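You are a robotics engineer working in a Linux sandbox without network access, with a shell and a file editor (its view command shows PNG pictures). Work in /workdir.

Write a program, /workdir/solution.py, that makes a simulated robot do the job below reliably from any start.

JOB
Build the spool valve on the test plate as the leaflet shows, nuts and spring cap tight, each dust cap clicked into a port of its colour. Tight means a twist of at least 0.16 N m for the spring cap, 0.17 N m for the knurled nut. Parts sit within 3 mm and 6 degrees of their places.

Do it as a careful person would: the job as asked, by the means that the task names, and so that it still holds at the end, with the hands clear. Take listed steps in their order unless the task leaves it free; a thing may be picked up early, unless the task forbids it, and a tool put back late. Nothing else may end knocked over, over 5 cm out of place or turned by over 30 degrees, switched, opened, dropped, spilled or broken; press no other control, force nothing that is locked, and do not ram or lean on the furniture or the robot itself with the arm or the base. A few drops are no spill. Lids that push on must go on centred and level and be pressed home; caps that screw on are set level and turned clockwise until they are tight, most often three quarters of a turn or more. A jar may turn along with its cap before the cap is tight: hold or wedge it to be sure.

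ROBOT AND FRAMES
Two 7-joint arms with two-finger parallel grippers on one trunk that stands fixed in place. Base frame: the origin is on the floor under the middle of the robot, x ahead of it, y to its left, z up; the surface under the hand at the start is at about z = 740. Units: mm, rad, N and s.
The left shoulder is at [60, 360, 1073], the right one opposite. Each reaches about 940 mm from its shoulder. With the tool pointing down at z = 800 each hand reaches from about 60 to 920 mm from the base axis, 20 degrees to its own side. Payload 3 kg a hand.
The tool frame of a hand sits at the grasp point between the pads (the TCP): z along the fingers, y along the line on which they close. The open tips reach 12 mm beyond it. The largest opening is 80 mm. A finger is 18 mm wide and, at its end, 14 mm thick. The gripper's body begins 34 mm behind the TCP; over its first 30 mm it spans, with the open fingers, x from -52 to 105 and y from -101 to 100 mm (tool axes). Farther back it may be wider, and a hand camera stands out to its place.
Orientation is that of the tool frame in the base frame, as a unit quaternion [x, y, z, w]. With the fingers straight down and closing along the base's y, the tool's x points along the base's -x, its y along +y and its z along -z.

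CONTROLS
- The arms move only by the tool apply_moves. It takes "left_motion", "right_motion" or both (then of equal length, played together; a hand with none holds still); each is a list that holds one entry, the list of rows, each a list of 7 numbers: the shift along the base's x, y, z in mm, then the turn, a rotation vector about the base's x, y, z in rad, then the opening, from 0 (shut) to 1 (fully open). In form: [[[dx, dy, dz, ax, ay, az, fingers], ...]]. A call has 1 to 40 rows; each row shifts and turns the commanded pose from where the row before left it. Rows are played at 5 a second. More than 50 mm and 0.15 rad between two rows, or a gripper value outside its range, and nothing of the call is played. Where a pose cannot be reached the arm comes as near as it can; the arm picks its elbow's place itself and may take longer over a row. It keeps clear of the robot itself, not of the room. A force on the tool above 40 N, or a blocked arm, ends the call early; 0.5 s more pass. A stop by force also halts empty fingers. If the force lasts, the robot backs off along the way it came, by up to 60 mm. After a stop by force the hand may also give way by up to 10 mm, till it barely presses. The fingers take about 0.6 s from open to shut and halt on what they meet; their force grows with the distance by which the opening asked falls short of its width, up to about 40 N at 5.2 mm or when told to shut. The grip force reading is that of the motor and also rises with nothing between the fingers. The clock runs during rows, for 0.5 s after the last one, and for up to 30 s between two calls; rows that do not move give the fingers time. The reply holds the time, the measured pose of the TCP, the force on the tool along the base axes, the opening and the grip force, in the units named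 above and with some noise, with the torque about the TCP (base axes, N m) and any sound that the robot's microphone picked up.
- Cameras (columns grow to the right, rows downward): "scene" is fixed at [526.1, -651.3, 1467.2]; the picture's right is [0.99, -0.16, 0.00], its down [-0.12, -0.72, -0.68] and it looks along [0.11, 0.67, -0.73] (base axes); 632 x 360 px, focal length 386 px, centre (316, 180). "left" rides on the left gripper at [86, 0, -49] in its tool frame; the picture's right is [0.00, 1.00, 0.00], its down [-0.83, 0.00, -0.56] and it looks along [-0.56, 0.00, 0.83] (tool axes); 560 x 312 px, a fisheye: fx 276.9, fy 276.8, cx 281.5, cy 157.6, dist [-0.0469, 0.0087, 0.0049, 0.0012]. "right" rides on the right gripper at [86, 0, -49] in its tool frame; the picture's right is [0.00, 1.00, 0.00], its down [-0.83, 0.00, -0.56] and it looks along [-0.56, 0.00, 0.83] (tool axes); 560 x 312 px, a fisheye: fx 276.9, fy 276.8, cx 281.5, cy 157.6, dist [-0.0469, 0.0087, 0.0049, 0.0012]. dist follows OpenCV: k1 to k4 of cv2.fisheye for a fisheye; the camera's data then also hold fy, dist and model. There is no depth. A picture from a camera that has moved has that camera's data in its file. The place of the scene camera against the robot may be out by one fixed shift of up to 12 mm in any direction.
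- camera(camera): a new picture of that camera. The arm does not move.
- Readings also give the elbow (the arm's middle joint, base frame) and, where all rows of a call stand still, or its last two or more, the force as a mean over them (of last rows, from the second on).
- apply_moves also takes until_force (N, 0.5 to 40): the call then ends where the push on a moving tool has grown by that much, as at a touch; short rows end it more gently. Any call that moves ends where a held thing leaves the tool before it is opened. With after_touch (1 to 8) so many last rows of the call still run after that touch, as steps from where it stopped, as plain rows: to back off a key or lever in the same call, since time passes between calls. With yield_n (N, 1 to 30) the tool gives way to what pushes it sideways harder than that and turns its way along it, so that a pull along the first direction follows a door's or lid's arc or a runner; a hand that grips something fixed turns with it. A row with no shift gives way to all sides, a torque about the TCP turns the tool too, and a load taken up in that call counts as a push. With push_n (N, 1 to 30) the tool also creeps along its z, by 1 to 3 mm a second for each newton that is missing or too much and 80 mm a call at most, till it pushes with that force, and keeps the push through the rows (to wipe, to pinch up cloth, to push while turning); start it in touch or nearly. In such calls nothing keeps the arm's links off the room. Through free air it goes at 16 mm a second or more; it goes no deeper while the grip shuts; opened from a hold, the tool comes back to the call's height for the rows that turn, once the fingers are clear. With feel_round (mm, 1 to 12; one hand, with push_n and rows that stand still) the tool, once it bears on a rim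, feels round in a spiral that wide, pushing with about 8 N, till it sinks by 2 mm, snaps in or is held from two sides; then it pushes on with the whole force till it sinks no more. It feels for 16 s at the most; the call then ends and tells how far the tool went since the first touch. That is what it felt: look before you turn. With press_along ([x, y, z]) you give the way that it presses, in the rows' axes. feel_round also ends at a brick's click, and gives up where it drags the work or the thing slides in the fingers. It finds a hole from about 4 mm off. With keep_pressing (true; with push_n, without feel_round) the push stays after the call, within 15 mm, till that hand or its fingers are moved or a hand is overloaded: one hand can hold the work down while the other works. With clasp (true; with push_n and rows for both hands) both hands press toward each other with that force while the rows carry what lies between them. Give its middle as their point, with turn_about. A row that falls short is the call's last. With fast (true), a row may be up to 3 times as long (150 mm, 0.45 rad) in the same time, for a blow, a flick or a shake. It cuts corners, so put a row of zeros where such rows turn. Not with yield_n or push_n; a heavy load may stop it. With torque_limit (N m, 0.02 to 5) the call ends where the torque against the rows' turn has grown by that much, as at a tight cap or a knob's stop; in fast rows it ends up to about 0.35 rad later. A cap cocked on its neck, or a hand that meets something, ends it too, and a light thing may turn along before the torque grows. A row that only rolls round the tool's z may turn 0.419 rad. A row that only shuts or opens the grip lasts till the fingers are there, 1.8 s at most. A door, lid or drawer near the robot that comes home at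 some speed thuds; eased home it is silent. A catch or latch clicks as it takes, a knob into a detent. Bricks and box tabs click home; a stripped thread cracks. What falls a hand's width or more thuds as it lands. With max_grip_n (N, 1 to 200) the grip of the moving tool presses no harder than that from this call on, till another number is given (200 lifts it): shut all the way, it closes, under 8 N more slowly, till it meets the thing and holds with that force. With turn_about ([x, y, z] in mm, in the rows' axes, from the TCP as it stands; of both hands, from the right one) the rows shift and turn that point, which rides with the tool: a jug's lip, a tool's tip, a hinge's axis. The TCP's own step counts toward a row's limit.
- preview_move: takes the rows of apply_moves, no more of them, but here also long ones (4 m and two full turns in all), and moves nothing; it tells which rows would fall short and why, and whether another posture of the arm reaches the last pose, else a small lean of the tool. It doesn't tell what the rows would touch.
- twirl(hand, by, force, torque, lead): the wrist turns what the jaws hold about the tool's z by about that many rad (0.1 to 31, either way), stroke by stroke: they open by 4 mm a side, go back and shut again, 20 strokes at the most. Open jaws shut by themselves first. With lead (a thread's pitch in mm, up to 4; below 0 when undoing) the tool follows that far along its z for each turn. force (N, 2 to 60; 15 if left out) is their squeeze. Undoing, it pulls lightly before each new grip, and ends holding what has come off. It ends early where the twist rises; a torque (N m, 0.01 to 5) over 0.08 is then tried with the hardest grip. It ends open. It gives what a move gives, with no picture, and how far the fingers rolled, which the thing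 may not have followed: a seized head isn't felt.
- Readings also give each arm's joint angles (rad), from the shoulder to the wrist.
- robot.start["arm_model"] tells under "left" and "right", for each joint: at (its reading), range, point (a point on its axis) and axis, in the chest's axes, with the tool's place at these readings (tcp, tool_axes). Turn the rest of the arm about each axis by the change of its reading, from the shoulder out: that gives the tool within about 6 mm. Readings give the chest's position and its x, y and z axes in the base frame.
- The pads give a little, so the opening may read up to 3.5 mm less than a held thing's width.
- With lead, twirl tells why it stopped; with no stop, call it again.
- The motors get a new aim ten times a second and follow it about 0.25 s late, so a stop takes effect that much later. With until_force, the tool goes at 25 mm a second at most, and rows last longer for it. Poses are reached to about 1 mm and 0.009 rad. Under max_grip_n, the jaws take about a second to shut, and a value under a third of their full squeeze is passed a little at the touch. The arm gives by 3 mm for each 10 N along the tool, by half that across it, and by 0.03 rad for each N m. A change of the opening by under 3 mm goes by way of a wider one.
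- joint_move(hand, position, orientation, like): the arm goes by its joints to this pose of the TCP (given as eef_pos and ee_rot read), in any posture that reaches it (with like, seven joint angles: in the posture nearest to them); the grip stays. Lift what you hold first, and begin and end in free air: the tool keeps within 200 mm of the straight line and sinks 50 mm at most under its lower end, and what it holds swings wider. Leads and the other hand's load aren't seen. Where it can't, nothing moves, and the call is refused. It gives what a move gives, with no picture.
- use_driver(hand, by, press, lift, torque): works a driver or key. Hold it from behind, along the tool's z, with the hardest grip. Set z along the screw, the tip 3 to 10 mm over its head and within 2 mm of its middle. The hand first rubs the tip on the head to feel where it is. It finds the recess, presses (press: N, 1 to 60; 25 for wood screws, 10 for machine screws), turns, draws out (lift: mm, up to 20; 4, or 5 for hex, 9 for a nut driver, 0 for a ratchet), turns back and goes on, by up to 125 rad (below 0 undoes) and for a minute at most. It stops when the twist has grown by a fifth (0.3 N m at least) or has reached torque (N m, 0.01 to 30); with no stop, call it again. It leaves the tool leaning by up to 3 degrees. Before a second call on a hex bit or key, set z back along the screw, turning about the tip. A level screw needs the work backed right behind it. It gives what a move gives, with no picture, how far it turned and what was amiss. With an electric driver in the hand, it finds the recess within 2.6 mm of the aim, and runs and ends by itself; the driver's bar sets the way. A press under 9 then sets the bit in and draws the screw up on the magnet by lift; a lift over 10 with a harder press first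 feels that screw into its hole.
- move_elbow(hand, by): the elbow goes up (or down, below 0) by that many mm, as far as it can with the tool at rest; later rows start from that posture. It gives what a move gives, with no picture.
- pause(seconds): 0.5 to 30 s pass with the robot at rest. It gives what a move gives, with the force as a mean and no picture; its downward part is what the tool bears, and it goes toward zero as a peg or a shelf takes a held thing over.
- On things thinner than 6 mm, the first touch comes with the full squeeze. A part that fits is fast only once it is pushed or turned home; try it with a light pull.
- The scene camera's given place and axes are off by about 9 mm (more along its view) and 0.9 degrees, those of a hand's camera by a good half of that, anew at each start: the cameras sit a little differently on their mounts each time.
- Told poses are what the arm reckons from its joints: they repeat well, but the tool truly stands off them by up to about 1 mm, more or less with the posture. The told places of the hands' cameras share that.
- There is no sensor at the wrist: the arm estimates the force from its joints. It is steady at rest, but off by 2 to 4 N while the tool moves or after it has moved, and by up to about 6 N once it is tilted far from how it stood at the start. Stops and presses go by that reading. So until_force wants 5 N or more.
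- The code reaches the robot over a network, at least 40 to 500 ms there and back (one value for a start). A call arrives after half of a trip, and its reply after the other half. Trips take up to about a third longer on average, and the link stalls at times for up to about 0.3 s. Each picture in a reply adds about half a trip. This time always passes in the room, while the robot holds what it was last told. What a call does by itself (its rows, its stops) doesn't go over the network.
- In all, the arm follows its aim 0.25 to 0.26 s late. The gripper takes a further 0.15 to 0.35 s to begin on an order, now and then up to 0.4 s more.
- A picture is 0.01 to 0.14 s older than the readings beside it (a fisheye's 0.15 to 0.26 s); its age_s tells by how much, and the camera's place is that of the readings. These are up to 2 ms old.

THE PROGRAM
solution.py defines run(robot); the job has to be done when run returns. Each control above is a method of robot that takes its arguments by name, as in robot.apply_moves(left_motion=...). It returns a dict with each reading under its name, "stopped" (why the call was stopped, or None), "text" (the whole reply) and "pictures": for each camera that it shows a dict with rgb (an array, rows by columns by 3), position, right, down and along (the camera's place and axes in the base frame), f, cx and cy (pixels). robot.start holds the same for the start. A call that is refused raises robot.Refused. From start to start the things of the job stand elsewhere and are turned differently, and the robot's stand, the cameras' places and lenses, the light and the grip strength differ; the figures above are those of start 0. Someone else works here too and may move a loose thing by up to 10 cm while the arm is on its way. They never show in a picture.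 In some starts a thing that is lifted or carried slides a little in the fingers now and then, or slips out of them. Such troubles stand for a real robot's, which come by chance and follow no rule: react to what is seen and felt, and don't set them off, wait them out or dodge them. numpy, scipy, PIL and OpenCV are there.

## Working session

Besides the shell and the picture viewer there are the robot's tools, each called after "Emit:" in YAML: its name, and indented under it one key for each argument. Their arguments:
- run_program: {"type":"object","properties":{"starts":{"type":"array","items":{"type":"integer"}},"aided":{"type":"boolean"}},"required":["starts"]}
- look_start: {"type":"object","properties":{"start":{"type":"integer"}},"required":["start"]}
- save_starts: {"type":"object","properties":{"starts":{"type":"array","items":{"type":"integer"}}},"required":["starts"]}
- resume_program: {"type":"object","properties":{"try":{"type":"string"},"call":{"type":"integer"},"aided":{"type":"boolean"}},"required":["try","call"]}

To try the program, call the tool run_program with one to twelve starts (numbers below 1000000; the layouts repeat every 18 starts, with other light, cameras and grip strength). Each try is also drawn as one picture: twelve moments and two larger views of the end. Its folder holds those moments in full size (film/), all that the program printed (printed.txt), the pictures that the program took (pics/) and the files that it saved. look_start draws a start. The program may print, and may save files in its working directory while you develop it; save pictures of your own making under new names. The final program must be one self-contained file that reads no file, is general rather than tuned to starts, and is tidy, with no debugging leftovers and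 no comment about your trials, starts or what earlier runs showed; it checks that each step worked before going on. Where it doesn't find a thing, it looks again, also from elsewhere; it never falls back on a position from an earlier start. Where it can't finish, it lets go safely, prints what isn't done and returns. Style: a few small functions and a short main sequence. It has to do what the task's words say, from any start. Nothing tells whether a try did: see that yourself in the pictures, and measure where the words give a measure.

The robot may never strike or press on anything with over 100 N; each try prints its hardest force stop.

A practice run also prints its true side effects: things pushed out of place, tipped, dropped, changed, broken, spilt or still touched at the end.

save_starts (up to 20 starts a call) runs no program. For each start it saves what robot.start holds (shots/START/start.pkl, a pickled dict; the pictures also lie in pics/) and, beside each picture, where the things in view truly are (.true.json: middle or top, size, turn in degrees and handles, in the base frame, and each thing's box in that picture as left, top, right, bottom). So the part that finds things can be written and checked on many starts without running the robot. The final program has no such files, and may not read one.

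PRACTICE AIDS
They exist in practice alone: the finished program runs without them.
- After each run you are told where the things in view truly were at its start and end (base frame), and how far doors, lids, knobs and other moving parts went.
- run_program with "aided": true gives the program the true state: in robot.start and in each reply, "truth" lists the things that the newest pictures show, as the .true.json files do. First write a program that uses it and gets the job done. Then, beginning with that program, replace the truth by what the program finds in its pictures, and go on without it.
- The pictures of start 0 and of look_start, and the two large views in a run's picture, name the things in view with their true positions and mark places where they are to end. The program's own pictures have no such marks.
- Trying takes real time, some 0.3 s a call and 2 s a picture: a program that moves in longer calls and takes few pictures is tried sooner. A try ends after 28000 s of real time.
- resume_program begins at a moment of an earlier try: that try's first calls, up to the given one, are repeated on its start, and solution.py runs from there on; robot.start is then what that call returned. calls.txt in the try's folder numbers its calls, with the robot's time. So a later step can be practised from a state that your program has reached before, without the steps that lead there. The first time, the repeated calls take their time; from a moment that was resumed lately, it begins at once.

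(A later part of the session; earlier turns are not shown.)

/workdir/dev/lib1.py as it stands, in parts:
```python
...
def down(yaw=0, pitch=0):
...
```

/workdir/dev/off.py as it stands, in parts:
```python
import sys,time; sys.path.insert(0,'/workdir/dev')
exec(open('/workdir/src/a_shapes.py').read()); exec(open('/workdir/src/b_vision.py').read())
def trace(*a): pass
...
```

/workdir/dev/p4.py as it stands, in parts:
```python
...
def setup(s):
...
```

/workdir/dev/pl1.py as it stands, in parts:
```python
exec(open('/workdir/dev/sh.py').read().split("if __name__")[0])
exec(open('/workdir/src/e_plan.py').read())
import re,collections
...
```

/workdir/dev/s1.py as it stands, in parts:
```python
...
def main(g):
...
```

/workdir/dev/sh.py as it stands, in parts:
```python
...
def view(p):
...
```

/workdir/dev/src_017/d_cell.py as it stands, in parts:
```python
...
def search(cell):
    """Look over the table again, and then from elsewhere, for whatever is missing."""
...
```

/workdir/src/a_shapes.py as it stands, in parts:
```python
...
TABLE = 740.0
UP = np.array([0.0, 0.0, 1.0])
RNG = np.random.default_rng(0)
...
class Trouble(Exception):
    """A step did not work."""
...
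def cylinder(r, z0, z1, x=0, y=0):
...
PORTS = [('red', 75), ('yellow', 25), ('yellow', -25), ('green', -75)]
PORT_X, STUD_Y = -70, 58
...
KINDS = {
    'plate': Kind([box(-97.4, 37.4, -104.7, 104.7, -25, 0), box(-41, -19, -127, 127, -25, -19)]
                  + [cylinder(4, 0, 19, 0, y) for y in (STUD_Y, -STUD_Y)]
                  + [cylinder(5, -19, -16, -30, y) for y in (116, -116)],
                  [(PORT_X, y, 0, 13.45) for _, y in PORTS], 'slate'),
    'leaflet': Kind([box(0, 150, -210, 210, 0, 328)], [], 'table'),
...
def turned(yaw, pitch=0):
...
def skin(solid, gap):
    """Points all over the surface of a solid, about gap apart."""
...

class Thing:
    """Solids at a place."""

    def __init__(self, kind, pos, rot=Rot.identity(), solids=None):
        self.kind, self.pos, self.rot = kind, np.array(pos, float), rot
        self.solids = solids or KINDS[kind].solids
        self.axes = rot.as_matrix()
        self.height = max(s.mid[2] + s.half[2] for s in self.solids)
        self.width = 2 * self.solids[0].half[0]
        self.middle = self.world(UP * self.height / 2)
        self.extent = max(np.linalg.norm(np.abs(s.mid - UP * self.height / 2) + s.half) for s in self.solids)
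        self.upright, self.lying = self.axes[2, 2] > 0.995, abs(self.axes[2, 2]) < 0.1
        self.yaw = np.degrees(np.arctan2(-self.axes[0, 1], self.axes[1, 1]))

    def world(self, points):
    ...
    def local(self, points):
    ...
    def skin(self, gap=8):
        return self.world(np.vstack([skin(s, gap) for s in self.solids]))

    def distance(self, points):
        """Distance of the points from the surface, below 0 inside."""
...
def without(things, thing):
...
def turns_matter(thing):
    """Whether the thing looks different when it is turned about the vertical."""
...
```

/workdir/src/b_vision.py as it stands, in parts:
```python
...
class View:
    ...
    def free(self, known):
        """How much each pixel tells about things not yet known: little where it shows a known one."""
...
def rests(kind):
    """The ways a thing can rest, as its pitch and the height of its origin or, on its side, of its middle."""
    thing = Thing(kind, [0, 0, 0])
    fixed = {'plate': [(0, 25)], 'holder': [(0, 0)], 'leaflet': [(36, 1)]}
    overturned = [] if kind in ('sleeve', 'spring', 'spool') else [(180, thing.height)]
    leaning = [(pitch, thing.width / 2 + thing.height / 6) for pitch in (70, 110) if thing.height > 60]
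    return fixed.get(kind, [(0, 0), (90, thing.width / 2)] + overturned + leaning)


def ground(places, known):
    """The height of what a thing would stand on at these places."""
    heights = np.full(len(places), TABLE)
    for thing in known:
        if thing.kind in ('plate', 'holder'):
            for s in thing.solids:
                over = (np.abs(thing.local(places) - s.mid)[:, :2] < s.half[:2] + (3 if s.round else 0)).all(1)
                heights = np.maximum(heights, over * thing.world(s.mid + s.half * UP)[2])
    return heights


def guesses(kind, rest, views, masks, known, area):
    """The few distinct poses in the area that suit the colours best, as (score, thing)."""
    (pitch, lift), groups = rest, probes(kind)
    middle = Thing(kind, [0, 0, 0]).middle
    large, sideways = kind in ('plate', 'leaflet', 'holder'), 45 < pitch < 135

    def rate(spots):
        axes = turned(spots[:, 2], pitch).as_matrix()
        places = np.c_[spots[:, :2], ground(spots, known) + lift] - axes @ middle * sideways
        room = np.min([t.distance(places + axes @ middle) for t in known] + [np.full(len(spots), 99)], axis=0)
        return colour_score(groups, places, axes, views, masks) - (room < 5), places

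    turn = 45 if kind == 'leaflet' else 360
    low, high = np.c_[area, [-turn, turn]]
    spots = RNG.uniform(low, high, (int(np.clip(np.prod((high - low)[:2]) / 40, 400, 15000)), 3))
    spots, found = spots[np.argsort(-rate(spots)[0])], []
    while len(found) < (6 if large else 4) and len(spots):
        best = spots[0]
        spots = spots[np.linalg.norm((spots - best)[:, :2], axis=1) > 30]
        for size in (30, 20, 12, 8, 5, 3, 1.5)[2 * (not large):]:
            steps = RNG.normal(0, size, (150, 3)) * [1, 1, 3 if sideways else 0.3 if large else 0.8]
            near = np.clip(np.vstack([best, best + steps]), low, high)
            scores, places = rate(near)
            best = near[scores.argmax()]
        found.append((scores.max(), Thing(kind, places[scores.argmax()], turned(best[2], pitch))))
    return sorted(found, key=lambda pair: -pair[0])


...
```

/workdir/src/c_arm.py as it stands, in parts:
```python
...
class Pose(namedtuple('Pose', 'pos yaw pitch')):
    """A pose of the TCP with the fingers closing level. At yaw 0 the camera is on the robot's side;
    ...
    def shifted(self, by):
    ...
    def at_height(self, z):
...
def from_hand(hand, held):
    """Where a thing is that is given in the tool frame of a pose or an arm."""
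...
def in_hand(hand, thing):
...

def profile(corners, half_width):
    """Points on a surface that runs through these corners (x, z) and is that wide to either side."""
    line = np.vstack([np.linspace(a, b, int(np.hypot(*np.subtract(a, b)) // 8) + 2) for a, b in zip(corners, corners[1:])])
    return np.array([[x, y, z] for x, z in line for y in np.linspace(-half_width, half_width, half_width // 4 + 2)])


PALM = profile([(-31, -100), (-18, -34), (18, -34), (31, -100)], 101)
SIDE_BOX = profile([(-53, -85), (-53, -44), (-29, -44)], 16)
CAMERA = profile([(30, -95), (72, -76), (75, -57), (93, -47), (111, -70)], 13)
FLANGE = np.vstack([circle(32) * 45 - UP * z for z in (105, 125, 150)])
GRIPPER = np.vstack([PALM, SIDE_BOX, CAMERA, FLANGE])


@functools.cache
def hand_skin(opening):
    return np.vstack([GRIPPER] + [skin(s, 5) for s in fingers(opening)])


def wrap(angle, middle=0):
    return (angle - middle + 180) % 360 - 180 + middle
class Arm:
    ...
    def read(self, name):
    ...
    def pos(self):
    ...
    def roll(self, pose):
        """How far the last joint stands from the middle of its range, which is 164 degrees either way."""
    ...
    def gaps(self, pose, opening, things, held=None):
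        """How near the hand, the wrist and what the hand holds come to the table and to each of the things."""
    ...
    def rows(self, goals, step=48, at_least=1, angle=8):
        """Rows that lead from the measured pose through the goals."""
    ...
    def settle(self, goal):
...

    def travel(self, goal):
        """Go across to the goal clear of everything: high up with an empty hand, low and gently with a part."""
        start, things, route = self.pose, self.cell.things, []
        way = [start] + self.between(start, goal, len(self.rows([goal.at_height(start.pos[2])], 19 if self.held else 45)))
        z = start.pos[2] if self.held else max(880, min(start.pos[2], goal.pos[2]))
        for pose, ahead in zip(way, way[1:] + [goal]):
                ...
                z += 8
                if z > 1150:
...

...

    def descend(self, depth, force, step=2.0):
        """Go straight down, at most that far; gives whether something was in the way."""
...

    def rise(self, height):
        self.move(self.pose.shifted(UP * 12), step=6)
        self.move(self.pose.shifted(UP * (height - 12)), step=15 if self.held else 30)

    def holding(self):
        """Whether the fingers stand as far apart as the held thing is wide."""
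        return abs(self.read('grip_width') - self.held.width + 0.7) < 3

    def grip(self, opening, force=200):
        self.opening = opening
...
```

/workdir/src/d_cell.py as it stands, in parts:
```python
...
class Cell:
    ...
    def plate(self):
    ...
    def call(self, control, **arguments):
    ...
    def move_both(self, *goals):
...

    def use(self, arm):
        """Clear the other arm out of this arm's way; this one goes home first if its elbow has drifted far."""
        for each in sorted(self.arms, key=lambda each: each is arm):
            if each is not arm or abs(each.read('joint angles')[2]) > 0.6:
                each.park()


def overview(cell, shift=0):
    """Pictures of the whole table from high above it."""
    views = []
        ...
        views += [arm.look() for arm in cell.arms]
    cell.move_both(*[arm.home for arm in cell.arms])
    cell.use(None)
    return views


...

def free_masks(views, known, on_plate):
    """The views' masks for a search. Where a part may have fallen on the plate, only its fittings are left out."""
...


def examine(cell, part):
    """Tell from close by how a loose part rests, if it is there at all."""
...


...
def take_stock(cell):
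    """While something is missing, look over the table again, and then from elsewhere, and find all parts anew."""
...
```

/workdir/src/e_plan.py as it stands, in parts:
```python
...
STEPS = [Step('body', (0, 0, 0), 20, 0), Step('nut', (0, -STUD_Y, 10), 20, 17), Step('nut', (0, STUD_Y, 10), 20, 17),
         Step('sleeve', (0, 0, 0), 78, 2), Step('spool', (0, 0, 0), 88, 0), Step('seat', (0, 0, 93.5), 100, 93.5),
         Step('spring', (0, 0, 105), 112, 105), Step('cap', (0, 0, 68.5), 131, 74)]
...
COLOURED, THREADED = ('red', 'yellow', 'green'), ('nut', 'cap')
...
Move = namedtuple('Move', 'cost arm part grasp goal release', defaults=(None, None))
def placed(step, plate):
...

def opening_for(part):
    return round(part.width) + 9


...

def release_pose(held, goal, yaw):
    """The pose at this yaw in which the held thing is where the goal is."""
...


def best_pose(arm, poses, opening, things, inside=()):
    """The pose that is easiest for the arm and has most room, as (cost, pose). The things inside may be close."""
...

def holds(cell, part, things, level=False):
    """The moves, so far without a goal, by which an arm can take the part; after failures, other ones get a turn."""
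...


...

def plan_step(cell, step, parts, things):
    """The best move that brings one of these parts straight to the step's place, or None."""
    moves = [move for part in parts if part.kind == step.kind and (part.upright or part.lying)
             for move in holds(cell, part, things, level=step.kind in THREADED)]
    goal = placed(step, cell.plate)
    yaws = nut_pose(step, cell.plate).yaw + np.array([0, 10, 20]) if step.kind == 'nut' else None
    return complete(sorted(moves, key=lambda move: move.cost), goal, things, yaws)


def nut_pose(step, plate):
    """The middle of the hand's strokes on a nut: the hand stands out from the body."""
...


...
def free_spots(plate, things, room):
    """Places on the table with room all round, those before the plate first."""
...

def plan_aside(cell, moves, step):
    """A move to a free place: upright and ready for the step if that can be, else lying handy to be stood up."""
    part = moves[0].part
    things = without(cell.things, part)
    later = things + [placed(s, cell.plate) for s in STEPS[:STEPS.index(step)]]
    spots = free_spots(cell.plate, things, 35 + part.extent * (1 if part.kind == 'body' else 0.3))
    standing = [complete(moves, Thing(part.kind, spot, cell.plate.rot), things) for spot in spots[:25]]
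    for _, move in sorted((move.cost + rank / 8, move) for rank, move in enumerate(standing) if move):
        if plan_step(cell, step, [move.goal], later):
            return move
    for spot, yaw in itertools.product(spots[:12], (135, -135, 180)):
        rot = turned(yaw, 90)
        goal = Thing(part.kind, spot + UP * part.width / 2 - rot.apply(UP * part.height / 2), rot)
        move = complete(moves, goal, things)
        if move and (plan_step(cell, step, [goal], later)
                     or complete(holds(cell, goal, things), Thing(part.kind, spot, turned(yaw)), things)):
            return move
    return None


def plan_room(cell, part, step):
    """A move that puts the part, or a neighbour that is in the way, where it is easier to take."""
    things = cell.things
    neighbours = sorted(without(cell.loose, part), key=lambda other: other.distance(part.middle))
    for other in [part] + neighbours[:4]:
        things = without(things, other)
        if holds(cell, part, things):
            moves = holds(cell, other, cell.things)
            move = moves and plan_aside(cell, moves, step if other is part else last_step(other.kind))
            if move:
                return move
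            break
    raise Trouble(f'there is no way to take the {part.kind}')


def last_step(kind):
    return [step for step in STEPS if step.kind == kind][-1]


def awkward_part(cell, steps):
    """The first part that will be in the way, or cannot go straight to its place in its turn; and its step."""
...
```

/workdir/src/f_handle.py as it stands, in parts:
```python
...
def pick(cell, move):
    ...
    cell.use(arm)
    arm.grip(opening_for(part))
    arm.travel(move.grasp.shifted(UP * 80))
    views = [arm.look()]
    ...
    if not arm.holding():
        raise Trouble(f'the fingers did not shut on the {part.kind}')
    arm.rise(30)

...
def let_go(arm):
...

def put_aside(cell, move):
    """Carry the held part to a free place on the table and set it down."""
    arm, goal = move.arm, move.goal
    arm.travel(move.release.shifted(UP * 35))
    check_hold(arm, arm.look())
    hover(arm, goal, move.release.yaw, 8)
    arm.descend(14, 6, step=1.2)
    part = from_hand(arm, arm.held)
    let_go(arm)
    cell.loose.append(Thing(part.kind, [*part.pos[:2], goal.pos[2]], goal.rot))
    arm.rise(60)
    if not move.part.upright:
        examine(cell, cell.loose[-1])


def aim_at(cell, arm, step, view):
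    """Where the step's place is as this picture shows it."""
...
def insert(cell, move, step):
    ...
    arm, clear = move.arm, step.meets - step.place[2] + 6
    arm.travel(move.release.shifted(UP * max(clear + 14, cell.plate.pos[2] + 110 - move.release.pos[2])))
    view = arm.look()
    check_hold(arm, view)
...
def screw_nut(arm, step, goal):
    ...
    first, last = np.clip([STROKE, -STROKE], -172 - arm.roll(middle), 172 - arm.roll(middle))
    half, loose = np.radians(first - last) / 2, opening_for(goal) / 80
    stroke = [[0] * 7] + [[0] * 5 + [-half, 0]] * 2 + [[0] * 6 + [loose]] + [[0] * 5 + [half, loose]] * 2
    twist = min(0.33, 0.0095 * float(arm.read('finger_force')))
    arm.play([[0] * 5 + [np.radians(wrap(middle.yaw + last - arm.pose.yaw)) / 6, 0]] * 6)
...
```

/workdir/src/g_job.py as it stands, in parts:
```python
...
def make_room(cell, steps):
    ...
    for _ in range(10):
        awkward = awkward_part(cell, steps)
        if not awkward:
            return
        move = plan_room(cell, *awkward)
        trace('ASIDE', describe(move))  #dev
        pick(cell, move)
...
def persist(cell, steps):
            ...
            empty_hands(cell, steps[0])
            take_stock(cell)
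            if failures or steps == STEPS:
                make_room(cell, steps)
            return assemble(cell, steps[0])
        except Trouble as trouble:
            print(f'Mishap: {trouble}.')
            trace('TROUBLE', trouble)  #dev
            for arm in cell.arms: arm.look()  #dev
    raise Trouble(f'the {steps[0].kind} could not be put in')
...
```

```bash
cd /workdir && grep -B9 -A1 "TROUBLE the yellow has slipped" runs/021_start15/log.txt | sed 's/  */ /g' | cut -c1-200; grep -B5 "TROUBLE the fingers did not shut on the nut" runs/021_start1[15]/log.txt -h | sed 's/  */ /g' | cut -c1-200; OMP_NUM_THREADS=1 python3 dev/sh.py -d -t 021_start6 37 38 40 021_start2 115 116 117 021_start12 37 38 39
```

```text
1520s/1556/205 #728 STEP yellow [ 575.84 -281.32 740. ] up True right y52 p-15 > y120 p-15 at [681.14 -54.35 756.13] cost 2.0
1528s/1561/205 #732 sighting yellow [-0.21 0.15 0. ] edges 0.63 colour 0.85
1528s/1561/205 #732 [150] above yellow [ 575.62 -281.17 740.13] yaw 134.4 tilt 0.0 err [-0.38 0.83 0.13] tilt 0 yaw 44.0
1539s/1567/205 #740 [151] close yellow [ 575.59 -281.11 740. ] yaw 134.4 tilt 0.0 err [-0.41 0.89 0. ] tilt 0 yaw 44.0
1546s/1570/205 #745 shut [-6.11 -0.65 26.41] 18.6 41.6
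1556s/1578/206 #750 [152] hold yellow [682.62 -55.19 848.5 ] yaw -158.0 tilt 0.3 err [-0.43 -0.22 0.5 ] tilt 0 yaw 110.0 slide -0.00 held [-6.11 -0.07 26.41] edges 0.58 colour 0.59
1556s/1578/206 #750 mark plate [-0.18 -0.17 0. ] -0.04 0.66
1560s/1580/206 #752 > {'until_force': 8} r [680.1 -54.2 798.4] F [-0.4, -0.8, -0.2] T -0.02 w 0.00 ['stopped in row 1 (right hand): the held thing left the tool']
1560s/1580/206 #752 foot 14.17
1560s/1580/206 #752 TROUBLE the yellow has slipped
1586s/1598/206 #767 sighting yellow [ 0. 0. -7.62] edges 0.57 colour 0.08
--
1640s/1634/209 #799 [167] found yellow [ 844.8 -155.36 740. ] yaw 162.7 tilt 0.0 err [-0.2 0.64 0. ] tilt 0 yaw 121.0 1.03 True False
1640s/1636/212 #799 [167] found yellow [660.06 -62.33 774.83] yaw -53.2 tilt 90.0 err [-0.34 -0.14 -0.17] tilt 90 yaw -143.0 0.93 False True
1662s/1650/213 #808 [170] examined yellow [659.49 -62.35 774.83] yaw -53.3 tilt 90.0 err [-0.94 -0.18 -0.17] tilt 90 yaw -143.0 score 0.95 next [(np.float64(0.89), np.float64(1.0), -174), (np.float64(
1662s/1652/215 #808 ASIDE yellow [659.49 -62.35 774.83] up False right y127 p-25 > y-45 p-25 at [ 549. -117.34 749.83] cost 7.0
1674s/1657/215 #810 > joint_move {'hand': 'right', 'position': [400.0, -390.0, 1060.0], 'orientation': [0.0, 1.0, 0.0, 6.123233995736766e-17], 'like': [-0.1, -0.62, 0, 2.7, 0, 1.07, -0.1]} r [ 400.4 -
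1682s/1662/215 #814 sighting yellow [-0.12 -0.23 0. ] edges 0.61 colour 0.83
1682s/1662/215 #814 [171] above yellow [659.37 -62.59 774.96] yaw -52.9 tilt 90.0 err [-0.99 -0.36 -0.04] tilt 90 yaw -143.0
1690s/1667/216 #819 [172] close yellow [659.39 -62.57 774.99] yaw -53.0 tilt 90.0 err [-0.98 -0.35 -0.01] tilt 90 yaw -143.0
1697s/1670/216 #824 shut [-17.6 -0.46 0.03] 18.6 42.0
1708s/1679/216 #829 TROUBLE the yellow has slipped
1722s/1688/216 #837 > joint_move {'hand': 'right', 'position': [400.0, -390.0, 1060.0], 'orientation': [0.0, 1.0, 0.0, 6.123233995736766e-17], 'like': [-0.1, -0.62, 0, 2.7, 0, 1.07, -0.1]} r [ 399.6 -
155s/346/52 #91 STEP nut [472.47 28.53 740. ] up True left y-82 p0 > y-80 p0 at [651.75 -88.02 775.44] cost 1.3
160s/350/52 #95 sighting nut [-0.12 -0.07 0. ] edges 0.52 colour 0.68
160s/350/52 #95 [24] above nut [472.35 28.46 740.65] yaw 127.6 tilt 0.0 err [ 0.35 -0.54 0.65] tilt 0 yaw 165.0
168s/356/52 #103 [25] close nut [472.33 28.43 740.65] yaw 127.6 tilt 0.0 err [ 0.33 -0.57 0.65] tilt 0 yaw 165.0
174s/359/52 #108 shut [ 0.11 -0.2 17.35] 0.0 25.1
174s/359/52 #108 TROUBLE the fingers did not shut on the nut
--
243s/428/58 #119 STEP nut [ 598.28 -336.83 740. ] up True right y75 p0 > y-70 p0 at [ 751.26 -137.25 775.13] cost 3.9
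251s/433/58 #123 sighting nut [-0.77 -0.16 0. ] edges 0.55 colour 0.77
251s/433/58 #123 [27] above nut [ 597.51 -336.99 740.13] yaw 107.0 tilt 0.0 err [-0.49 0.01 0.13] tilt 0 yaw 177.0
262s/440/58 #131 [28] close nut [ 597.44 -336.99 740.1 ] yaw 107.0 tilt 0.0 err [-0.56 0.01 0.1 ] tilt 0 yaw 177.0
269s/444/58 #136 shut [ 0.37 -0.13 17.5 ] 0.0 32.4
269s/444/58 #136 TROUBLE the fingers did not shut on the nut
```

View /workdir/dev/sh.png

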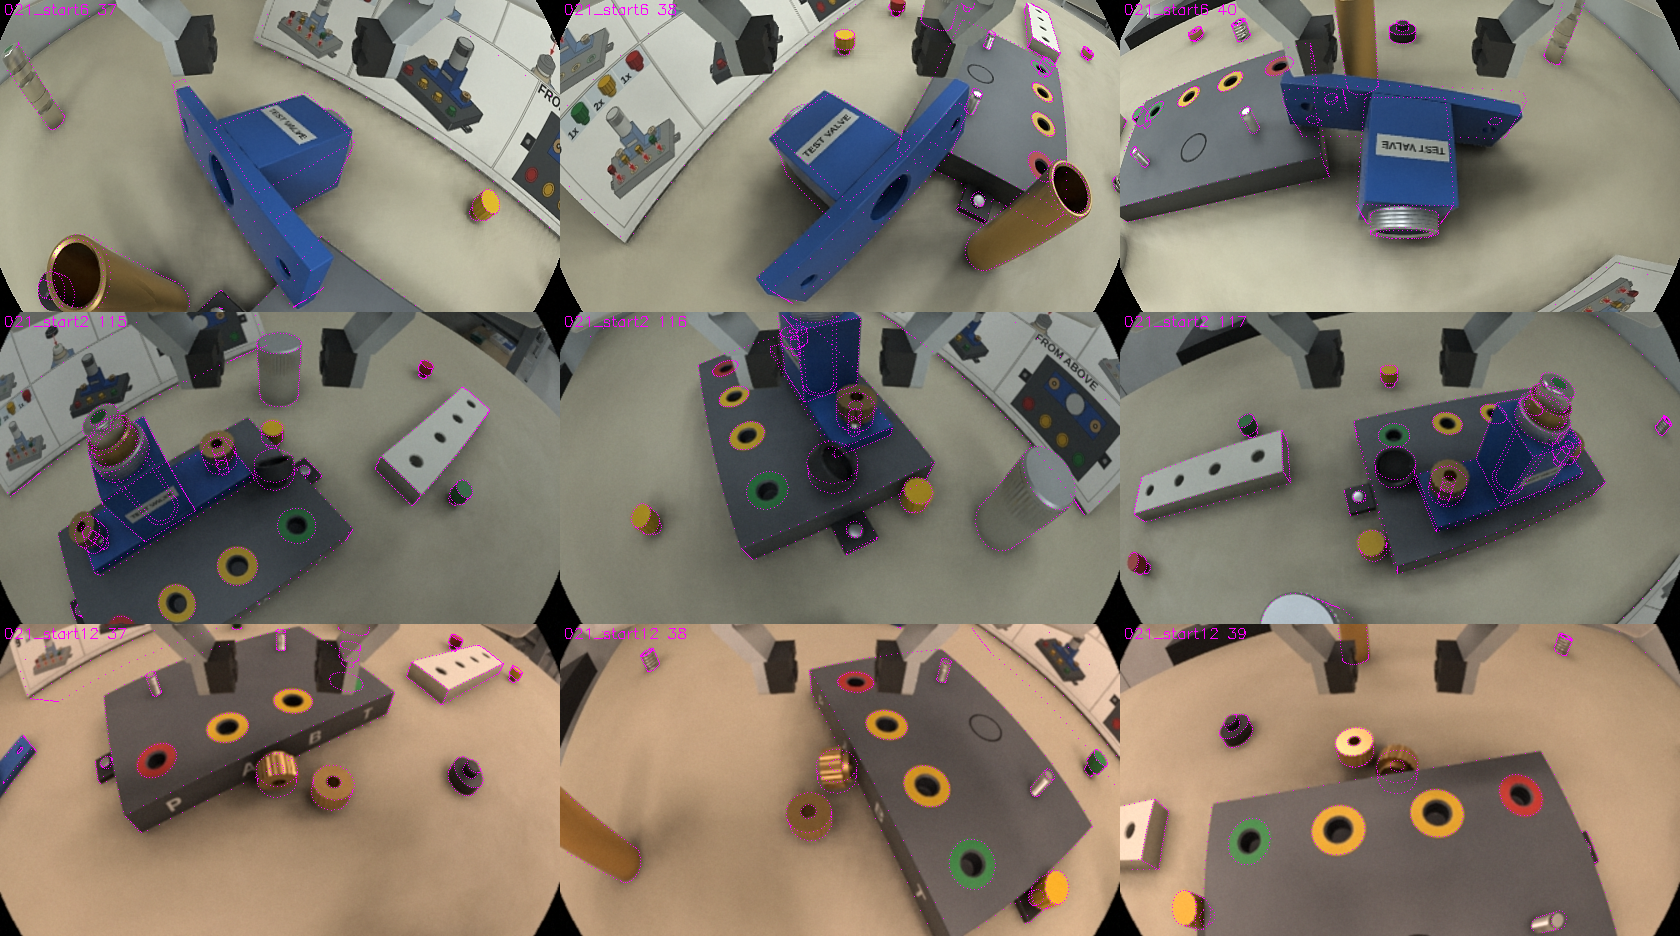

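```bash
cd /workdir && grep -A22 "TROUBLE the fingers did not shut on the nut" runs/021_start11/log.txt | grep "nut" | sed 's/  */ /g' | cut -c1-200 | head -5; grep -A22 "TROUBLE the fingers did not shut on the nut" runs/021_start15/log.txt | grep "nut" | sed 's/  */ /g' | cut -c1-200 | head -5; sed -n 98,112p runs/021_start11/calls.txt | cut -c1-200;  awk '$1>=99 && $1<=110' runs/021_start11/joints.txt | sed 's/ el .*//'; OMP_NUM_THREADS=1 python3 dev/sh.py 021_start11 24 25 26 021_start15 27 28 29
```

```text
174s/359/52 #108 TROUBLE the fingers did not shut on the nut
219s/418/68 #145 [37] found nut [ 726.69 -135.71 740. ] yaw 81.1 tilt 0.0 err [ 0.69 -0.71 0. ] tilt 0 yaw -62.0 0.89 True False
219s/420/70 #145 [37] found nut [418.38 59.35 740. ] yaw -77.9 tilt 0.0 err [ 0.38 -0.65 0. ] tilt 0 yaw 174.0 0.83 True True
255s/446/74 #154 [40] examined nut [418.39 59.26 740. ] yaw -44.9 tilt 0.0 err [ 0.39 -0.74 0. ] tilt 0 yaw 174.0 score 0.88 next [(np.float64(0.87), np.float64(1.0), -153), (np.float64(0.66), np.floa
255s/454/81 #154 STEP nut [418.39 59.26 740. ] up True left y-82 p0 > y-80 p0 at [651.75 -88.02 775.44] cost 1.7
269s/444/58 #136 TROUBLE the fingers did not shut on the nut
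329s/514/75 #174 [40] found nut [ 661.99 -215.05 740. ] yaw -152.6 tilt 0.0 err [-0.01 -0.05 0. ] tilt 0 yaw -136.0 0.93 True False
329s/516/76 #174 [40] found nut [ 543.52 -405.28 740. ] yaw -95.8 tilt 0.0 err [-0.48 0.72 0. ] tilt 0 yaw -162.0 0.92 True True
366s/547/80 #183 [43] examined nut [ 543.04 -405.27 740. ] yaw 158.0 tilt 0.0 err [-0.96 0.73 0. ] tilt 0 yaw -162.0 score 0.91 next [(np.float64(0.64), np.float64(-1.0), -7), (np.float64(0.63), np.fl
366s/585/90 #183 STEP nut [ 543.04 -405.27 740. ] up True right y38 p0 > y-70 p0 at [ 751.26 -137.25 775.13] cost 4.2
98 163.0 s apply_moves
99 163.8 s apply_moves
100 164.7 s apply_moves
101 167.3 s apply_moves
102 168.5 s pause
103 168.7 s camera
104 169.8 s apply_moves
105 170.6 s apply_moves
106 171.5 s apply_moves
107 172.3 s apply_moves
108 173.6 s apply_moves
109 174.8 s pause
110 174.9 s camera
111 176.2 s pause
112 176.3 s camera
99 apply_moves l [472.  29. 798.] y-82 p0
100 apply_moves l [472.  28. 798.] y-83 p0
101 apply_moves l [472.  28. 758.] y-83 p0
102 pause l [472.  28. 758.] y-83 p0
104 apply_moves l [473.  28. 758.] y-82 p-0
105 apply_moves l [472.  29. 758.] y-82 p0
106 apply_moves l [472.  28. 758.] y-82 p0
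107 apply_moves l [473.  28. 758.] y-82 p-0
108 apply_moves l [472.  28. 758.] y-82 p-0
109 pause l [472.  28. 758.] y-82 p-0
```

View /workdir/dev/sh.png

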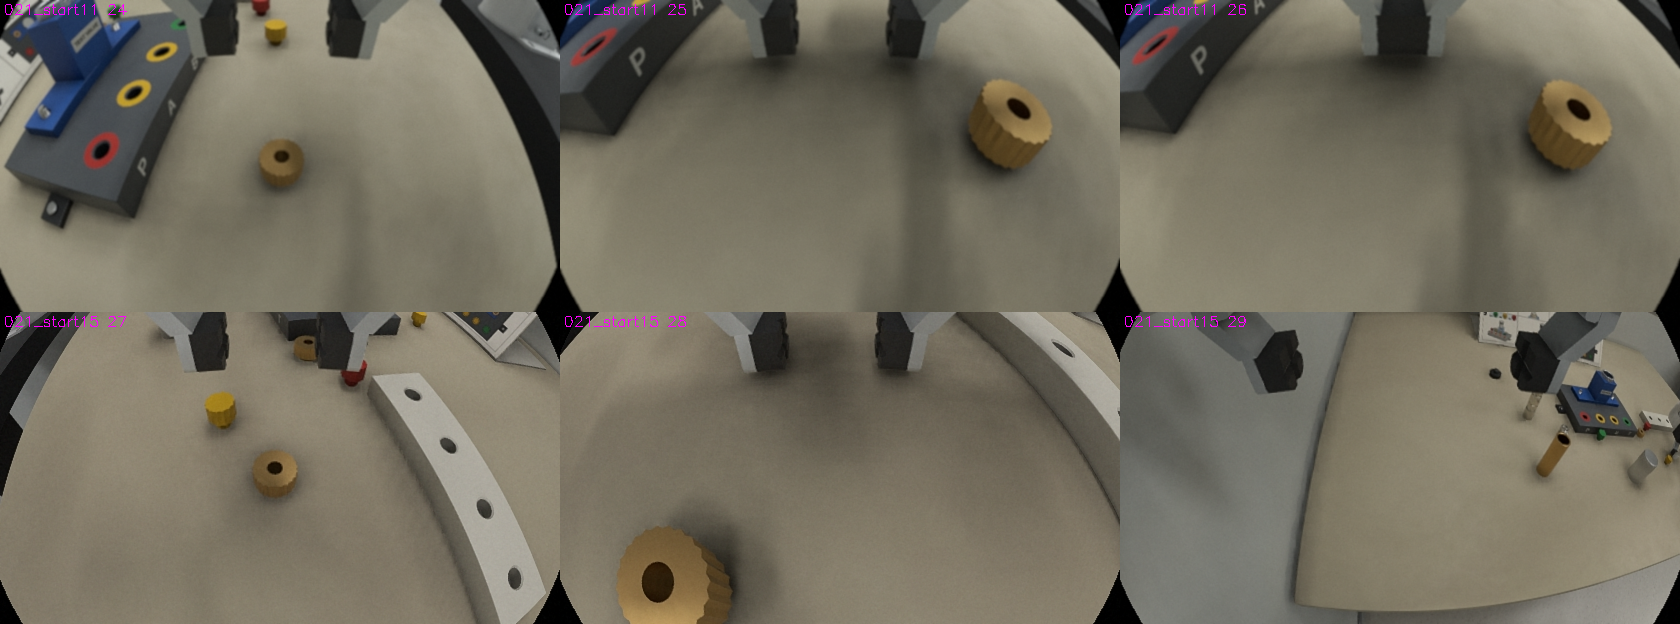

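```bash
cd /workdir && cp -r src dev/src_021 && grep -l leant runs/021_*/log.txt; python3 - <<'EOF'
def sub(p, a, b, new):
    s=open(p).read(); i=s.index(a); j=s.index(b,i) if b else len(s); open(p,'w').write(s[:i]+new+s[j:])
def rep(p, old, new):
    s=open(p).read(); assert s.count(old)==1,(p,old,s.count(old)); open(p,'w').write(s.replace(old,new))

# ---- arms
p='src/c_arm.py'
sub(p,'    def travel(self, goal):','    def descend(','''    def free_height(self, pose, low, margin):
        """The lowest height of the pose, from that one up, at which everything is that far away."""
        for z in np.arange(low, 1150, 5):
            if self.gaps(pose.at_height(z), round(self.opening), self.cell.things, self.held).min() > margin:
                return z
        raise Trouble(f'there is no free way for the {self.name} arm')

    def cross(self, goal):
        """Go straight across to the goal, over what is in the way. A part stays low, so that it cannot fall far."""
        start = self.pose
        way = [start] + self.between(start, goal, len(self.rows([goal.at_height(start.pos[2])], 19 if self.held else 45)))
        heights = [self.free_height(pose, TABLE + 9 - from_hand(pose.at_height(0), self.held).skin()[:, 2].min(), 9.5)
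                   if self.held else self.free_height(pose, max(880, pose.pos[2]), 22) for pose in way]
        route = [pose.at_height(max(heights[max(0, k - 1):k + 2])) for k, pose in enumerate(way)]
        self.move(*route, goal, step=22 if self.held else 48)

    def travel(self, goal):
        """Take the empty hand to the goal. It goes by the joints, high up, since that keeps the elbow on top."""
        if self.pos[2] < HIGH - 5:
            self.cross(self.pose._replace(pos=np.maximum(self.pos, [520, -np.inf, HIGH])))
        over = goal.at_height(max(HIGH, goal.pos[2]))
        x, y, _ = over.pos - 207 * over.rot.apply(UP) - self.shoulder
        out = np.hypot(x, y) - 540
        posture = [-np.arctan2(y, x), out / 330, 0, 2.2 - out / 390, 0, 1, np.radians(self.roll(over) - 45 * self.side)]
        with contextlib.suppress(Trouble):
            self.cell.call('joint_move', hand=self.name, position=over.pos.tolist(),
                           orientation=over.rot.as_quat().tolist(), like=np.array(posture).tolist())
        self.cross(goal)

''')
rep(p,"GRIPPER = np.vstack([PALM, SIDE_BOX, CAMERA, FLANGE])\n","GRIPPER = np.vstack([PALM, SIDE_BOX, CAMERA, FLANGE])\nHIGH = 960\n")
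rep(p,'''        """Whether the fingers stand as far apart as the held thing is wide."""
        return abs(self.read('grip_width') - self.held.width + 0.7) < 3
''','''        """Whether the fingers stand as far apart as the held thing is wide."""
        width = self.read('grip_width')
        return abs(width - self.held.width + 0.7) < 3 if squarely(self.held) else width > 8
''')
rep(p,'''def profile(corners''','''def squarely(held):
    """Whether the fingers have the thing across its width, so that they cannot turn it as they shut."""
    x, y, z = np.abs(held.axes[1])
    return z < 0.1 and (held.solids[0].round or min(x, y) < 0.1)


def opening_for(held):
    """The opening in which the fingers go past the thing."""
    x, y, z = held.skin(3).T
    between = (np.abs(x) < 11) & (np.abs(z + 4) < 16)
    return min(80, 9 + round(held.width if squarely(held) else 2 * np.abs(y[between]).max(initial=0)))


def profile(corners''')
rep(p,'''        self.move(self.pose.shifted(UP * 12), step=6)
        self.move(self.pose.shifted(UP * (height - 12)), step=15 if self.held else 30)
''','''        self.move(self.pose.shifted(UP * 9), step=5)
        if height > 9:
            self.move(self.pose.shifted(UP * (height - 9)), step=15 if self.held else 30)
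''')

p='src/a_shapes.py'
rep(p,'''        return self.world(np.vstack([skin(s, gap) for s in self.solids]))
''','''        return self.world(kind_skin(self.kind, gap))
''')
rep(p,'''class Thing:''','''@functools.cache
def kind_skin(kind, gap):
    return np.vstack([skin(solid, gap) for solid in KINDS[kind].solids])


class Thing:''')
rep(p,'''        self.upright, self.lying = self.axes[2, 2] > 0.995, abs(self.axes[2, 2]) < 0.1
''','''        self.upright = self.axes[2, 2] > 0.995
''')

p='src/d_cell.py'
sub(p,'    def use(self, arm):','def overview','''    def use(self, arm):
        """Send every other arm home, out of this one's way."""
        for other in without(self.arms, arm):
            if np.linalg.norm(other.pos - other.home.pos) > 30:
                other.travel(other.home)


''')
rep(p,"    cell.move_both(*[arm.home for arm in cell.arms])\n","")
sub(p,'def free_masks','def examine','''def free_masks(views, known, fallen):
    """The views' masks for a search. Once a part may have fallen, the plate's top and the flange are searched too."""
    known = [thing for thing in known if thing.kind != 'walls']
    fittings = {'plate': KINDS['plate'].solids[1:] + [cylinder(13.5, -1, 0, PORT_X, y) for _, y in PORTS],
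                'body': KINDS['body'].solids[::2]}
    return [view.free([Thing(t.kind, t.pos, t.rot, fallen and fittings.get(t.kind)) for t in known]) for view in views]


''')

# ---- planning
p='src/e_plan.py'
sub(p,'def opening_for(part):','def release_pose','''def upright_grasps(part):
    """Ways to hold an upright part by its top, each as a cost and the poses that give that hold."""
    yaws = [np.arange(0, 360, 7.5)] if part.solids[0].round else part.yaw + np.array([[0], [90], [180], [270]])
    asides = (0, 3, -3) if part.width < 21 else (0,)
    for group, pitch, aside in itertools.product(yaws, (0, 15, 25, 33, -15, -28, -45), asides):
        height = KINDS[part.kind].grip - 12 + 12 * np.cos(np.radians(pitch)) + 9 * abs(np.sin(np.radians(pitch)))
        yield (abs(pitch) / 30 + abs(aside) / 4 + 2 * bool(pitch and part.kind not in COLOURED),
               [Pose(part.pos + turned(yaw).apply([aside, 0, height]), yaw, pitch) for yaw in group])


def fallen_grasps(part, askew):
    """Ways to hold a part that is not upright: across its width, or else askew."""
    main, (x, y, z) = part.solids[0], part.axes[:, 2]
    across = np.degrees(np.arctan2(y, x)) if main.round else part.yaw
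    yaws = across + np.arange(0, 360, 15 if askew else 180 if main.round else 90)[:, None]
    yaws = [np.arange(0, 360, 15)] if z < -0.995 and main.round else yaws
    line = part.world(main.mid + np.outer(np.arange(0.5 - main.half[2], main.half[2]), UP))
    anchors = [part.world(main.mid)] + [part.world(UP * (part.height - d)) for d in (28, 14) if part.height > 60]
    pitches = (0, 25, -25) if askew else (0, 25, -25, 37, -53)
    for group, pitch, anchor, side, depth in itertools.product(yaws, pitches, anchors, (0, 5, -5), (0, 4, 7, 10)):
        poses = [Pose(anchor - turned(yaw, 180 - pitch).apply([side, 0, depth]), yaw, pitch) for yaw in group]
        on_pads = (np.abs(poses[0].rot.inv().apply(line - poses[0].pos) - [0, 0, 2]) < [8.5, 99, 9.5]).all(1).sum()
        if on_pads >= 4 and (askew or squarely(in_hand(poses[0], part))):
            yield abs(pitch) / 30 + 8 / on_pads + np.linalg.norm(poses[0].pos - anchors[0]) / 15, poses


''')
sub(p,'def holds(','def plan_step','''def holds(cell, part, things, askew=False):
    """The moves, so far without a goal, by which an arm can take the part; after failures, other ones get a turn."""
    moves = []
    for extra, poses in upright_grasps(part) if part.upright else fallen_grasps(part, askew):
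        opening = opening_for(in_hand(poses[0], part))
        for arm in cell.arms:
            cost, grasp = best_pose(arm, poses, opening, without(things, part), [part])
            if grasp:
                moves.append(Move(cost + extra + RNG.uniform(0, cell.failures), arm, part, grasp))
    return sorted(moves, key=lambda move: move.cost)


def complete(moves, goal, things, yaws=np.arange(0, 360, 15)):
    """The best of these moves to bring the part to the goal, or None."""
    best = None
    for move in moves:
        if best and move.cost >= best.cost:
            break
        held = in_hand(move.grasp, move.part)
        x, y, z = np.cross(UP, goal.axes[:, 2]) if goal.solids[0].round else goal.axes @ held.axes[1]
        turns = np.degrees(np.arctan2(-x, y)) + np.array([0, 180]) if turns_matter(goal) else yaws
        if not squarely(held) or abs(z) > 0.1 or not any(-56 < release_pose(held, goal, t).pitch < 46 for t in turns[:2]):
            continue
        poses = [release_pose(held, goal, yaw).shifted(UP * 4) for yaw in turns]
        cost, pose = best_pose(move.arm, [p for p in poses if -56 < p.pitch < 46], opening_for(held), without(things, move.part))
        if pose and not (best and best.cost <= move.cost + cost):
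            best = move._replace(cost=move.cost + cost, goal=goal, release=pose.shifted(UP * -4))
    return best


''')
sub(p,'def plan_step','def nut_pose','''def plan_step(cell, step, parts, things):
    """The best move that brings one of these parts straight to the step's place, or None."""
    moves = sorted((move for part in parts if part.kind == step.kind and part.upright for move in holds(cell, part, things)
                    if move.grasp.pitch == 0 or step.kind not in THREADED), key=lambda move: move.cost)
    if step.kind == 'nut':
        return complete(moves, placed(step, cell.plate), things, nut_pose(step, cell.plate).yaw + np.array([0, 10, 20]))
    return complete(moves, placed(step, cell.plate), things)


''')
sub(p,'def plan_aside','def last_step','''def plan_aside(cell, moves, step):
    """A move to a free place: upright and ready for the step if that can be, else handy to be stood up, else as it is."""
    part = moves[0].part
    things = without(cell.things, part)
    later = things + [placed(s, cell.plate) for s in STEPS[:STEPS.index(step)]]
    spots = free_spots(cell.plate, things, 35 + part.extent * (1 if part.kind == 'body' else 0.3))
    standing = [complete(moves, Thing(part.kind, spot, cell.plate.rot), things) for spot in spots[:25]]
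    for _, move in sorted((move.cost + rank / 8, move) for rank, move in enumerate(standing) if move):
        if plan_step(cell, step, [move.goal], later):
            return move
    for spot, yaw in itertools.product([] if part.upright else spots[:12], (135, -135, 180)):
        rot = turned(yaw, 90)
        goal = Thing(part.kind, spot + UP * part.width / 2 - rot.apply(UP * part.height / 2), rot)
        move = complete(moves, goal, things)
        if move and complete(holds(cell, goal, things), Thing(part.kind, spot, turned(yaw)), things):
            return move
    for move, spot in itertools.product([] if part.upright else moves, spots[:12]):
        shift = spot - [*part.middle[:2], part.skin()[:, 2].min()]
        if best_pose(move.arm, [move.grasp.shifted(shift + UP * 4)], 80, things)[1]:
            return move._replace(goal=Thing(part.kind, part.pos + shift, part.rot), release=move.grasp.shifted(shift))
    return None


def plan_room(cell, part, step):
    """A move that puts the part, or a neighbour that is in the way, where it is easier to take; or None."""
    things = cell.things
    neighbours = sorted(without(cell.loose, part), key=lambda other: other.distance(part.middle))
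    for other in [part] + neighbours[:4]:
        things = without(things, other)
        if holds(cell, part, things) or holds(cell, part, things, askew=True):
            moves = holds(cell, other, cell.things) or holds(cell, other, cell.things, askew=True)
            return plan_aside(cell, moves, step if other is part else last_step(other.kind)) if moves else None
    return None


''')

# ---- handling
p='src/f_handle.py'
rep(p,"    arm.grip(opening_for(part))\n    arm.travel(move.grasp","    arm.grip(opening_for(in_hand(move.grasp, part)))\n    arm.travel(move.grasp")
rep(p,'''shut on the {part.kind}')
    arm.rise(30)''','''shut on the {part.kind}')
    arm.rise(9)''')
sub(p,'def put_aside','def aim_at','''def put_aside(cell, move):
    """Carry the held part to a free place on the table and set it down."""
    arm, goal = move.arm, move.goal
    arm.cross(move.release.shifted(UP * 9))
    arm.settle(move.release.shifted(UP * 9))
    if not arm.holding():
        raise Trouble(f'the {goal.kind} has slipped')
    arm.descend(min(12, arm.gaps(arm.pose, 0, [])[0] - 2), 6, step=1.2)
    let_go(arm)
    cell.loose.append(goal)
    arm.rise(60)
    if not move.part.upright:
        examine(cell, goal)


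''')
rep(p,"    arm.travel(move.release.shifted(UP * max(clear + 14, cell.plate.pos[2] + 110 - move.release.pos[2])))\n","    arm.cross(move.release.shifted(UP * (clear + 8)))\n")
rep(p,'''    half, loose = np.radians(first - last) / 2, opening_for(goal) / 80
    stroke = [[0] * 7] + [[0] * 5 + [-half, 0]] * 2 + [[0] * 6 + [loose]] + [[0] * 5 + [half, loose]] * 2
''','''    half, opening = np.radians(first - last) / 2, opening_for(arm.held)
    loose = opening / 80
    stroke = [[0] * 7] + [[0] * 5 + [-half, 0]] * 2 + [[0] * 6 + [loose]] + [[0] * 5 + [half, loose]] * 2
''')
s=open(p).read(); open(p,'w').write(s.replace('opening_for(goal)','opening'))

p='src/g_job.py'
rep(p,'''        awkward = awkward_part(cell, steps)
        if not awkward:
            return
        move = plan_room(cell, *awkward)
''','''        take_stock(cell)
        awkward = awkward_part(cell, steps)
        if not awkward:
            return
        move = plan_room(cell, *awkward)
        if not move:
            raise Trouble(f'there is no way to take the {awkward[0].kind}')
''')
rep(p,'''            take_stock(cell)
            if failures or steps == STEPS:''','''            if failures or steps == STEPS:''')

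# ---- vision
p='src/b_vision.py'
rep(p,"        if thing.kind in ('plate', 'holder'):\n","        if thing.kind in ('plate', 'holder', 'body') and thing.upright:\n")
rep(p,'''    return fixed.get(kind, [(0, 0), (90, thing.width / 2)] + overturned + leaning)''','''    leaning += {'seat': [(137, 11)], 'nut': [(51, 12)]}.get(kind, [])
    return fixed.get(kind, [(0, 0), (90, thing.width / 2)] + overturned + leaning)''')
rep(p,"45 < pitch < 135","0 < pitch < 180 and kind != 'leaflet'")
EOF
cat > dev/p5.py <<'EOF'
exec(open('/workdir/dev/p4.py').read().split("def job")[0])
def rest_at(kind,pitch,lift,xy,yaw,known):
    rot=turned(yaw,pitch); z=ground(np.array([[*xy,0.]]),known)[0]
    return Thing(kind,np.array([*xy,z+lift])-(rot.apply(Thing(kind,[0,0,0]).middle) if 0<pitch<180 else 0),rot)
def solve(cell,steps):
    out=[]
    for i in range(7):
        x=awkward_part(cell,steps)
        if not x: return True,out
        m=plan_room(cell,*x)
        if not m: return False,out+['NONE']
        out.append(f"{m.part.kind} {m.arm.name[0]} p{m.grasp.pitch:.0f}>{m.release.pitch:.0f}{'' if squarely(in_hand(m.grasp,m.part)) else ' askew'} c{m.cost:.1f} t{np.degrees(np.arccos(np.clip(m.goal.axes[2,2],-1,1))):.0f}")
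        cell.loose.remove(m.part); cell.loose.append(m.goal)
    return False,out
def job(a):
    kind,(pitch,lift)=a; t0=time.time()
    cell=setup(9); cell.loose=[rest_at(kind,pitch,lift,(520,200),30,[])]
    return kind,pitch,*solve(cell,[last_step(kind)]),round(time.time()-t0)
if __name__=='__main__':
  from multiprocessing import Pool
  with Pool(2) as P:
    for o in P.imap(job,[(k,r) for k in sys.argv[1:] or ['body','nut','sleeve','spool','seat','spring','cap','red'] for r in rests(k)[1:] if r[0] not in (70,110)]): print(*o,flush=True)
EOF
python3 dev/build.py && OMP_NUM_THREADS=1 timeout 550 python3 dev/p5.py
```

```text
runs/021_start13/log.txt
runs/021_start5/log.txt
1393 lines
body 90 True ['body l p37>-53 c3.0 t0'] 2
body 180 True ['body l p-53>37 c4.1 t90', 'body l p-53>37 c3.5 t0'] 4
nut 90 True ['nut l p37>-53 c3.9 t0'] 2
nut 180 False ['nut l p0>0 c1.3 t180', 'nut l p0>0 c1.3 t180', 'nut l p0>0 c1.3 t180', 'nut l p0>0 c1.3 t180', 'nut l p0>0 c1.3 t180', 'nut l p0>0 c1.3 t180', 'nut l p0>0 c1.3 t180'] 29
nut 51 True ['nut l p0>-51 c1.7 t0'] 2
sleeve 90 True ['sleeve l p37>-53 c3.2 t0'] 2
spool 90 True ['spool l p37>-53 c3.5 t0'] 2
seat 90 True ['seat l p37>-53 c4.0 t0'] 3
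seat 180 True ['seat l p37>-53 c3.8 t90', 'seat l p37>-53 c3.1 t0'] 6
seat 137 True ['seat l p0>-47 c2.0 t90', 'seat l p37>-53 c3.1 t0'] 5
spring 90 True ['spring l p37>-53 c4.1 t0'] 1
cap 90 True ['cap l p37>-53 c2.7 t0'] 2
cap 180 True ['cap l p37>-53 c2.4 t90', 'cap l p37>-53 c2.0 t0'] 11
red 90 True ['red l p37>-53 c4.1 t0'] 2
red 180 True ['red l p-53>37 c8.0 t90', 'red r p-53>37 c3.2 t0'] 5
```

```bash
cd /workdir && cat > dev/tmp.py <<'EOF'
exec(open('/workdir/dev/p5.py').read().split("if __name__")[0])
cell=setup(9); p=rest_at('nut',180,16,(520,200),30,[]); cell.loose=[p]
H=holds(cell,p,cell.things); print([(m.arm.name[0],m.grasp.pitch,round(m.cost,1)) for m in H])
for e,poses in fallen_grasps(p,False):
    if poses[0].pitch in(-53,37): print(round(e,1),poses[0].pitch,poses[0].pos-p.pos*[1,1,0],cell.arms[0].gaps(poses[0],33,[p]))
EOF
OMP_NUM_THREADS=1 python3 dev/tmp.py
```

```text
[('l', 0, np.float64(1.3)), ('l', 0, np.float64(1.4)), ('l', 0, np.float64(1.4)), ('l', 0, np.float64(1.8)), ('l', 0, np.float64(1.9)), ('l', 0, np.float64(1.9)), ('l', 25, np.float64(2.5)), ('l', -25, np.float64(2.6)), ('l', 25, np.float64(2.6)), ('l', -25, np.float64(2.6))]
1.9 37 [  0.   0. 746.] [-11.43   4.36]
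2.2 37 [ -2.41   0.   749.19] [-8.24  4.32]
2.4 37 [ -4.21   0.   751.59] [-5.84  4.3 ]
2.9 37 [ -6.02   0.   753.99] [-3.45  4.34]
2.2 37 [  3.99   0.   749.01] [-8.42  4.33]
2.3 37 [  1.59   0.   752.2 ] [-5.23  4.31]
2.5 37 [ -0.22   0.   754.6 ] [-2.83  4.31]
3.0 37 [ -2.02   0.   757.  ] [-0.44  4.35]
2.2 37 [ -3.99   0.   742.99] [-14.44   4.34]
2.3 37 [ -6.4    0.   746.19] [-11.25   4.35]
2.5 37 [ -8.21   0.   748.58] [-8.85  4.3 ]
3.0 37 [-10.01   0.   750.98] [-6.46  4.32]
2.4 -53 [  0.   0. 746.] [-8.85  4.32]
2.7 -53 [  3.19   0.   748.41] [-6.44  4.3 ]
2.9 -53 [  5.59   0.   750.21] [-4.64  4.3 ]
3.4 -53 [  7.99   0.   752.02] [-2.83  4.31]
2.9 -53 [  3.01   0.   742.01] [-12.84   4.31]
3.0 -53 [  6.2    0.   744.41] [-10.43   4.31]
3.1 -53 [  8.6    0.   746.22] [-8.63  4.3 ]
3.8 -53 [ 11.     0.   748.02] [-6.82  4.3 ]
2.9 -53 [ -3.01   0.   749.99] [-4.85  4.31]
3.0 -53 [  0.19   0.   752.4 ] [-2.45  4.3 ]
3.1 -53 [  2.58   0.   754.21] [-0.64  4.31]
3.5 -53 [  4.98   0.   756.01] [1.16 4.32]
```

```bash
cd /workdir && sed -i 's/anchors, (0, 5, -5), (0, 4, 7, 10))/anchors, (0, 6.5, -6.5), (0, 4, 8, 11))/' src/e_plan.py && cat > dev/p6.py <<'EOF'
exec(open('/workdir/dev/p5.py').read().split("def job")[0])
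def make(seed):
    rng=np.random.default_rng(seed); lay=int(rng.integers(18)); cell=setup(lay); k=int(rng.integers(12)); 
    if len(sys.argv)>3: k=int(rng.choice([i for i,s in enumerate(STEPS) if s.kind in sys.argv[3:]]))
    for st in STEPS[:k+1]:
        cell.loose.remove(next(p for p in cell.loose if p.kind==st.kind))
        if st is not STEPS[k]: cell.fixed.append(placed(st,cell.plate))
    kind=STEPS[k].kind; R=[r for r in rests(kind) if r[0] not in (70,110)]
    while True:
        pitch,lift=R[1] if rng.random()<.6 else R[rng.integers(len(R))]
        p=rest_at(kind,pitch,lift,cell.plate.world([-30,0,0])[:2]+rng.normal(0,[80,110]),rng.uniform(-180,180),cell.fixed[:4])
        if min(t.distance(p.skin(4)).min() for t in cell.things)>-.7: break
    # half of the lying ones roll on till they touch something
    if pitch==90 and rng.random()<.5 and p.middle[2]<765:
        way=np.cross(UP,p.axes[:,2]); way*=np.sign(way@(cell.plate.pos-p.pos))
        for _ in range(120):
            q=Thing(kind,p.pos+way,p.rot)
            if min(t.distance(q.skin(4)).min() for t in cell.things)<.3: break
            p=q
    cell.loose.append(p); return cell,k,p,lay,pitch
def job(seed):
    t0=time.time(); cell,k,p,lay,pitch=make(seed); ok,out=solve(cell,STEPS[k:k+1])
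    return ok,f'{seed} L{lay} {p.kind} t{pitch} at {cell.plate.local(p.middle).round()} y{p.yaw:.0f} {out} {time.time()-t0:.0f}s'
if __name__=='__main__':
  from multiprocessing import Pool
  n=0
  with Pool(2) as P:
    for ok,o in P.imap(job,range(int(sys.argv[1]),int(sys.argv[2]))):
        n+=ok
        if not ok or 'askew' in o: print(ok,o[:230],flush=True)
  print(n,'solved')
EOF
OMP_NUM_THREADS=1 timeout 100 python3 dev/p5.py nut; OMP_NUM_THREADS=1 timeout 470 python3 dev/p6.py 0 80
```

```text
nut 90 True ['nut l p37>-53 c4.1 t0'] 2
nut 180 True ['nut l p37>-53 c5.9 t90', 'nut l p37>-53 c3.2 t0'] 5
nut 51 True ['nut l p0>-51 c1.7 t0'] 2Traceback (most recent call last):
  File "/workdir/dev/p6.py", line 1, in <module>
    exec(open('/workdir/dev/p5.py').read().split("def job")[0])
    ~~~~^^^^^^^^^^^^^^^^^^^^^^^^^^^^^^^^^^^^^^^^^^^^^^^^^^^^^^^
  File "<string>", line 1
    exec(open('/workdir/dev/p4.py').read().split("
                                                 ^
SyntaxError: unterminated string literal (detected at line 1)
```

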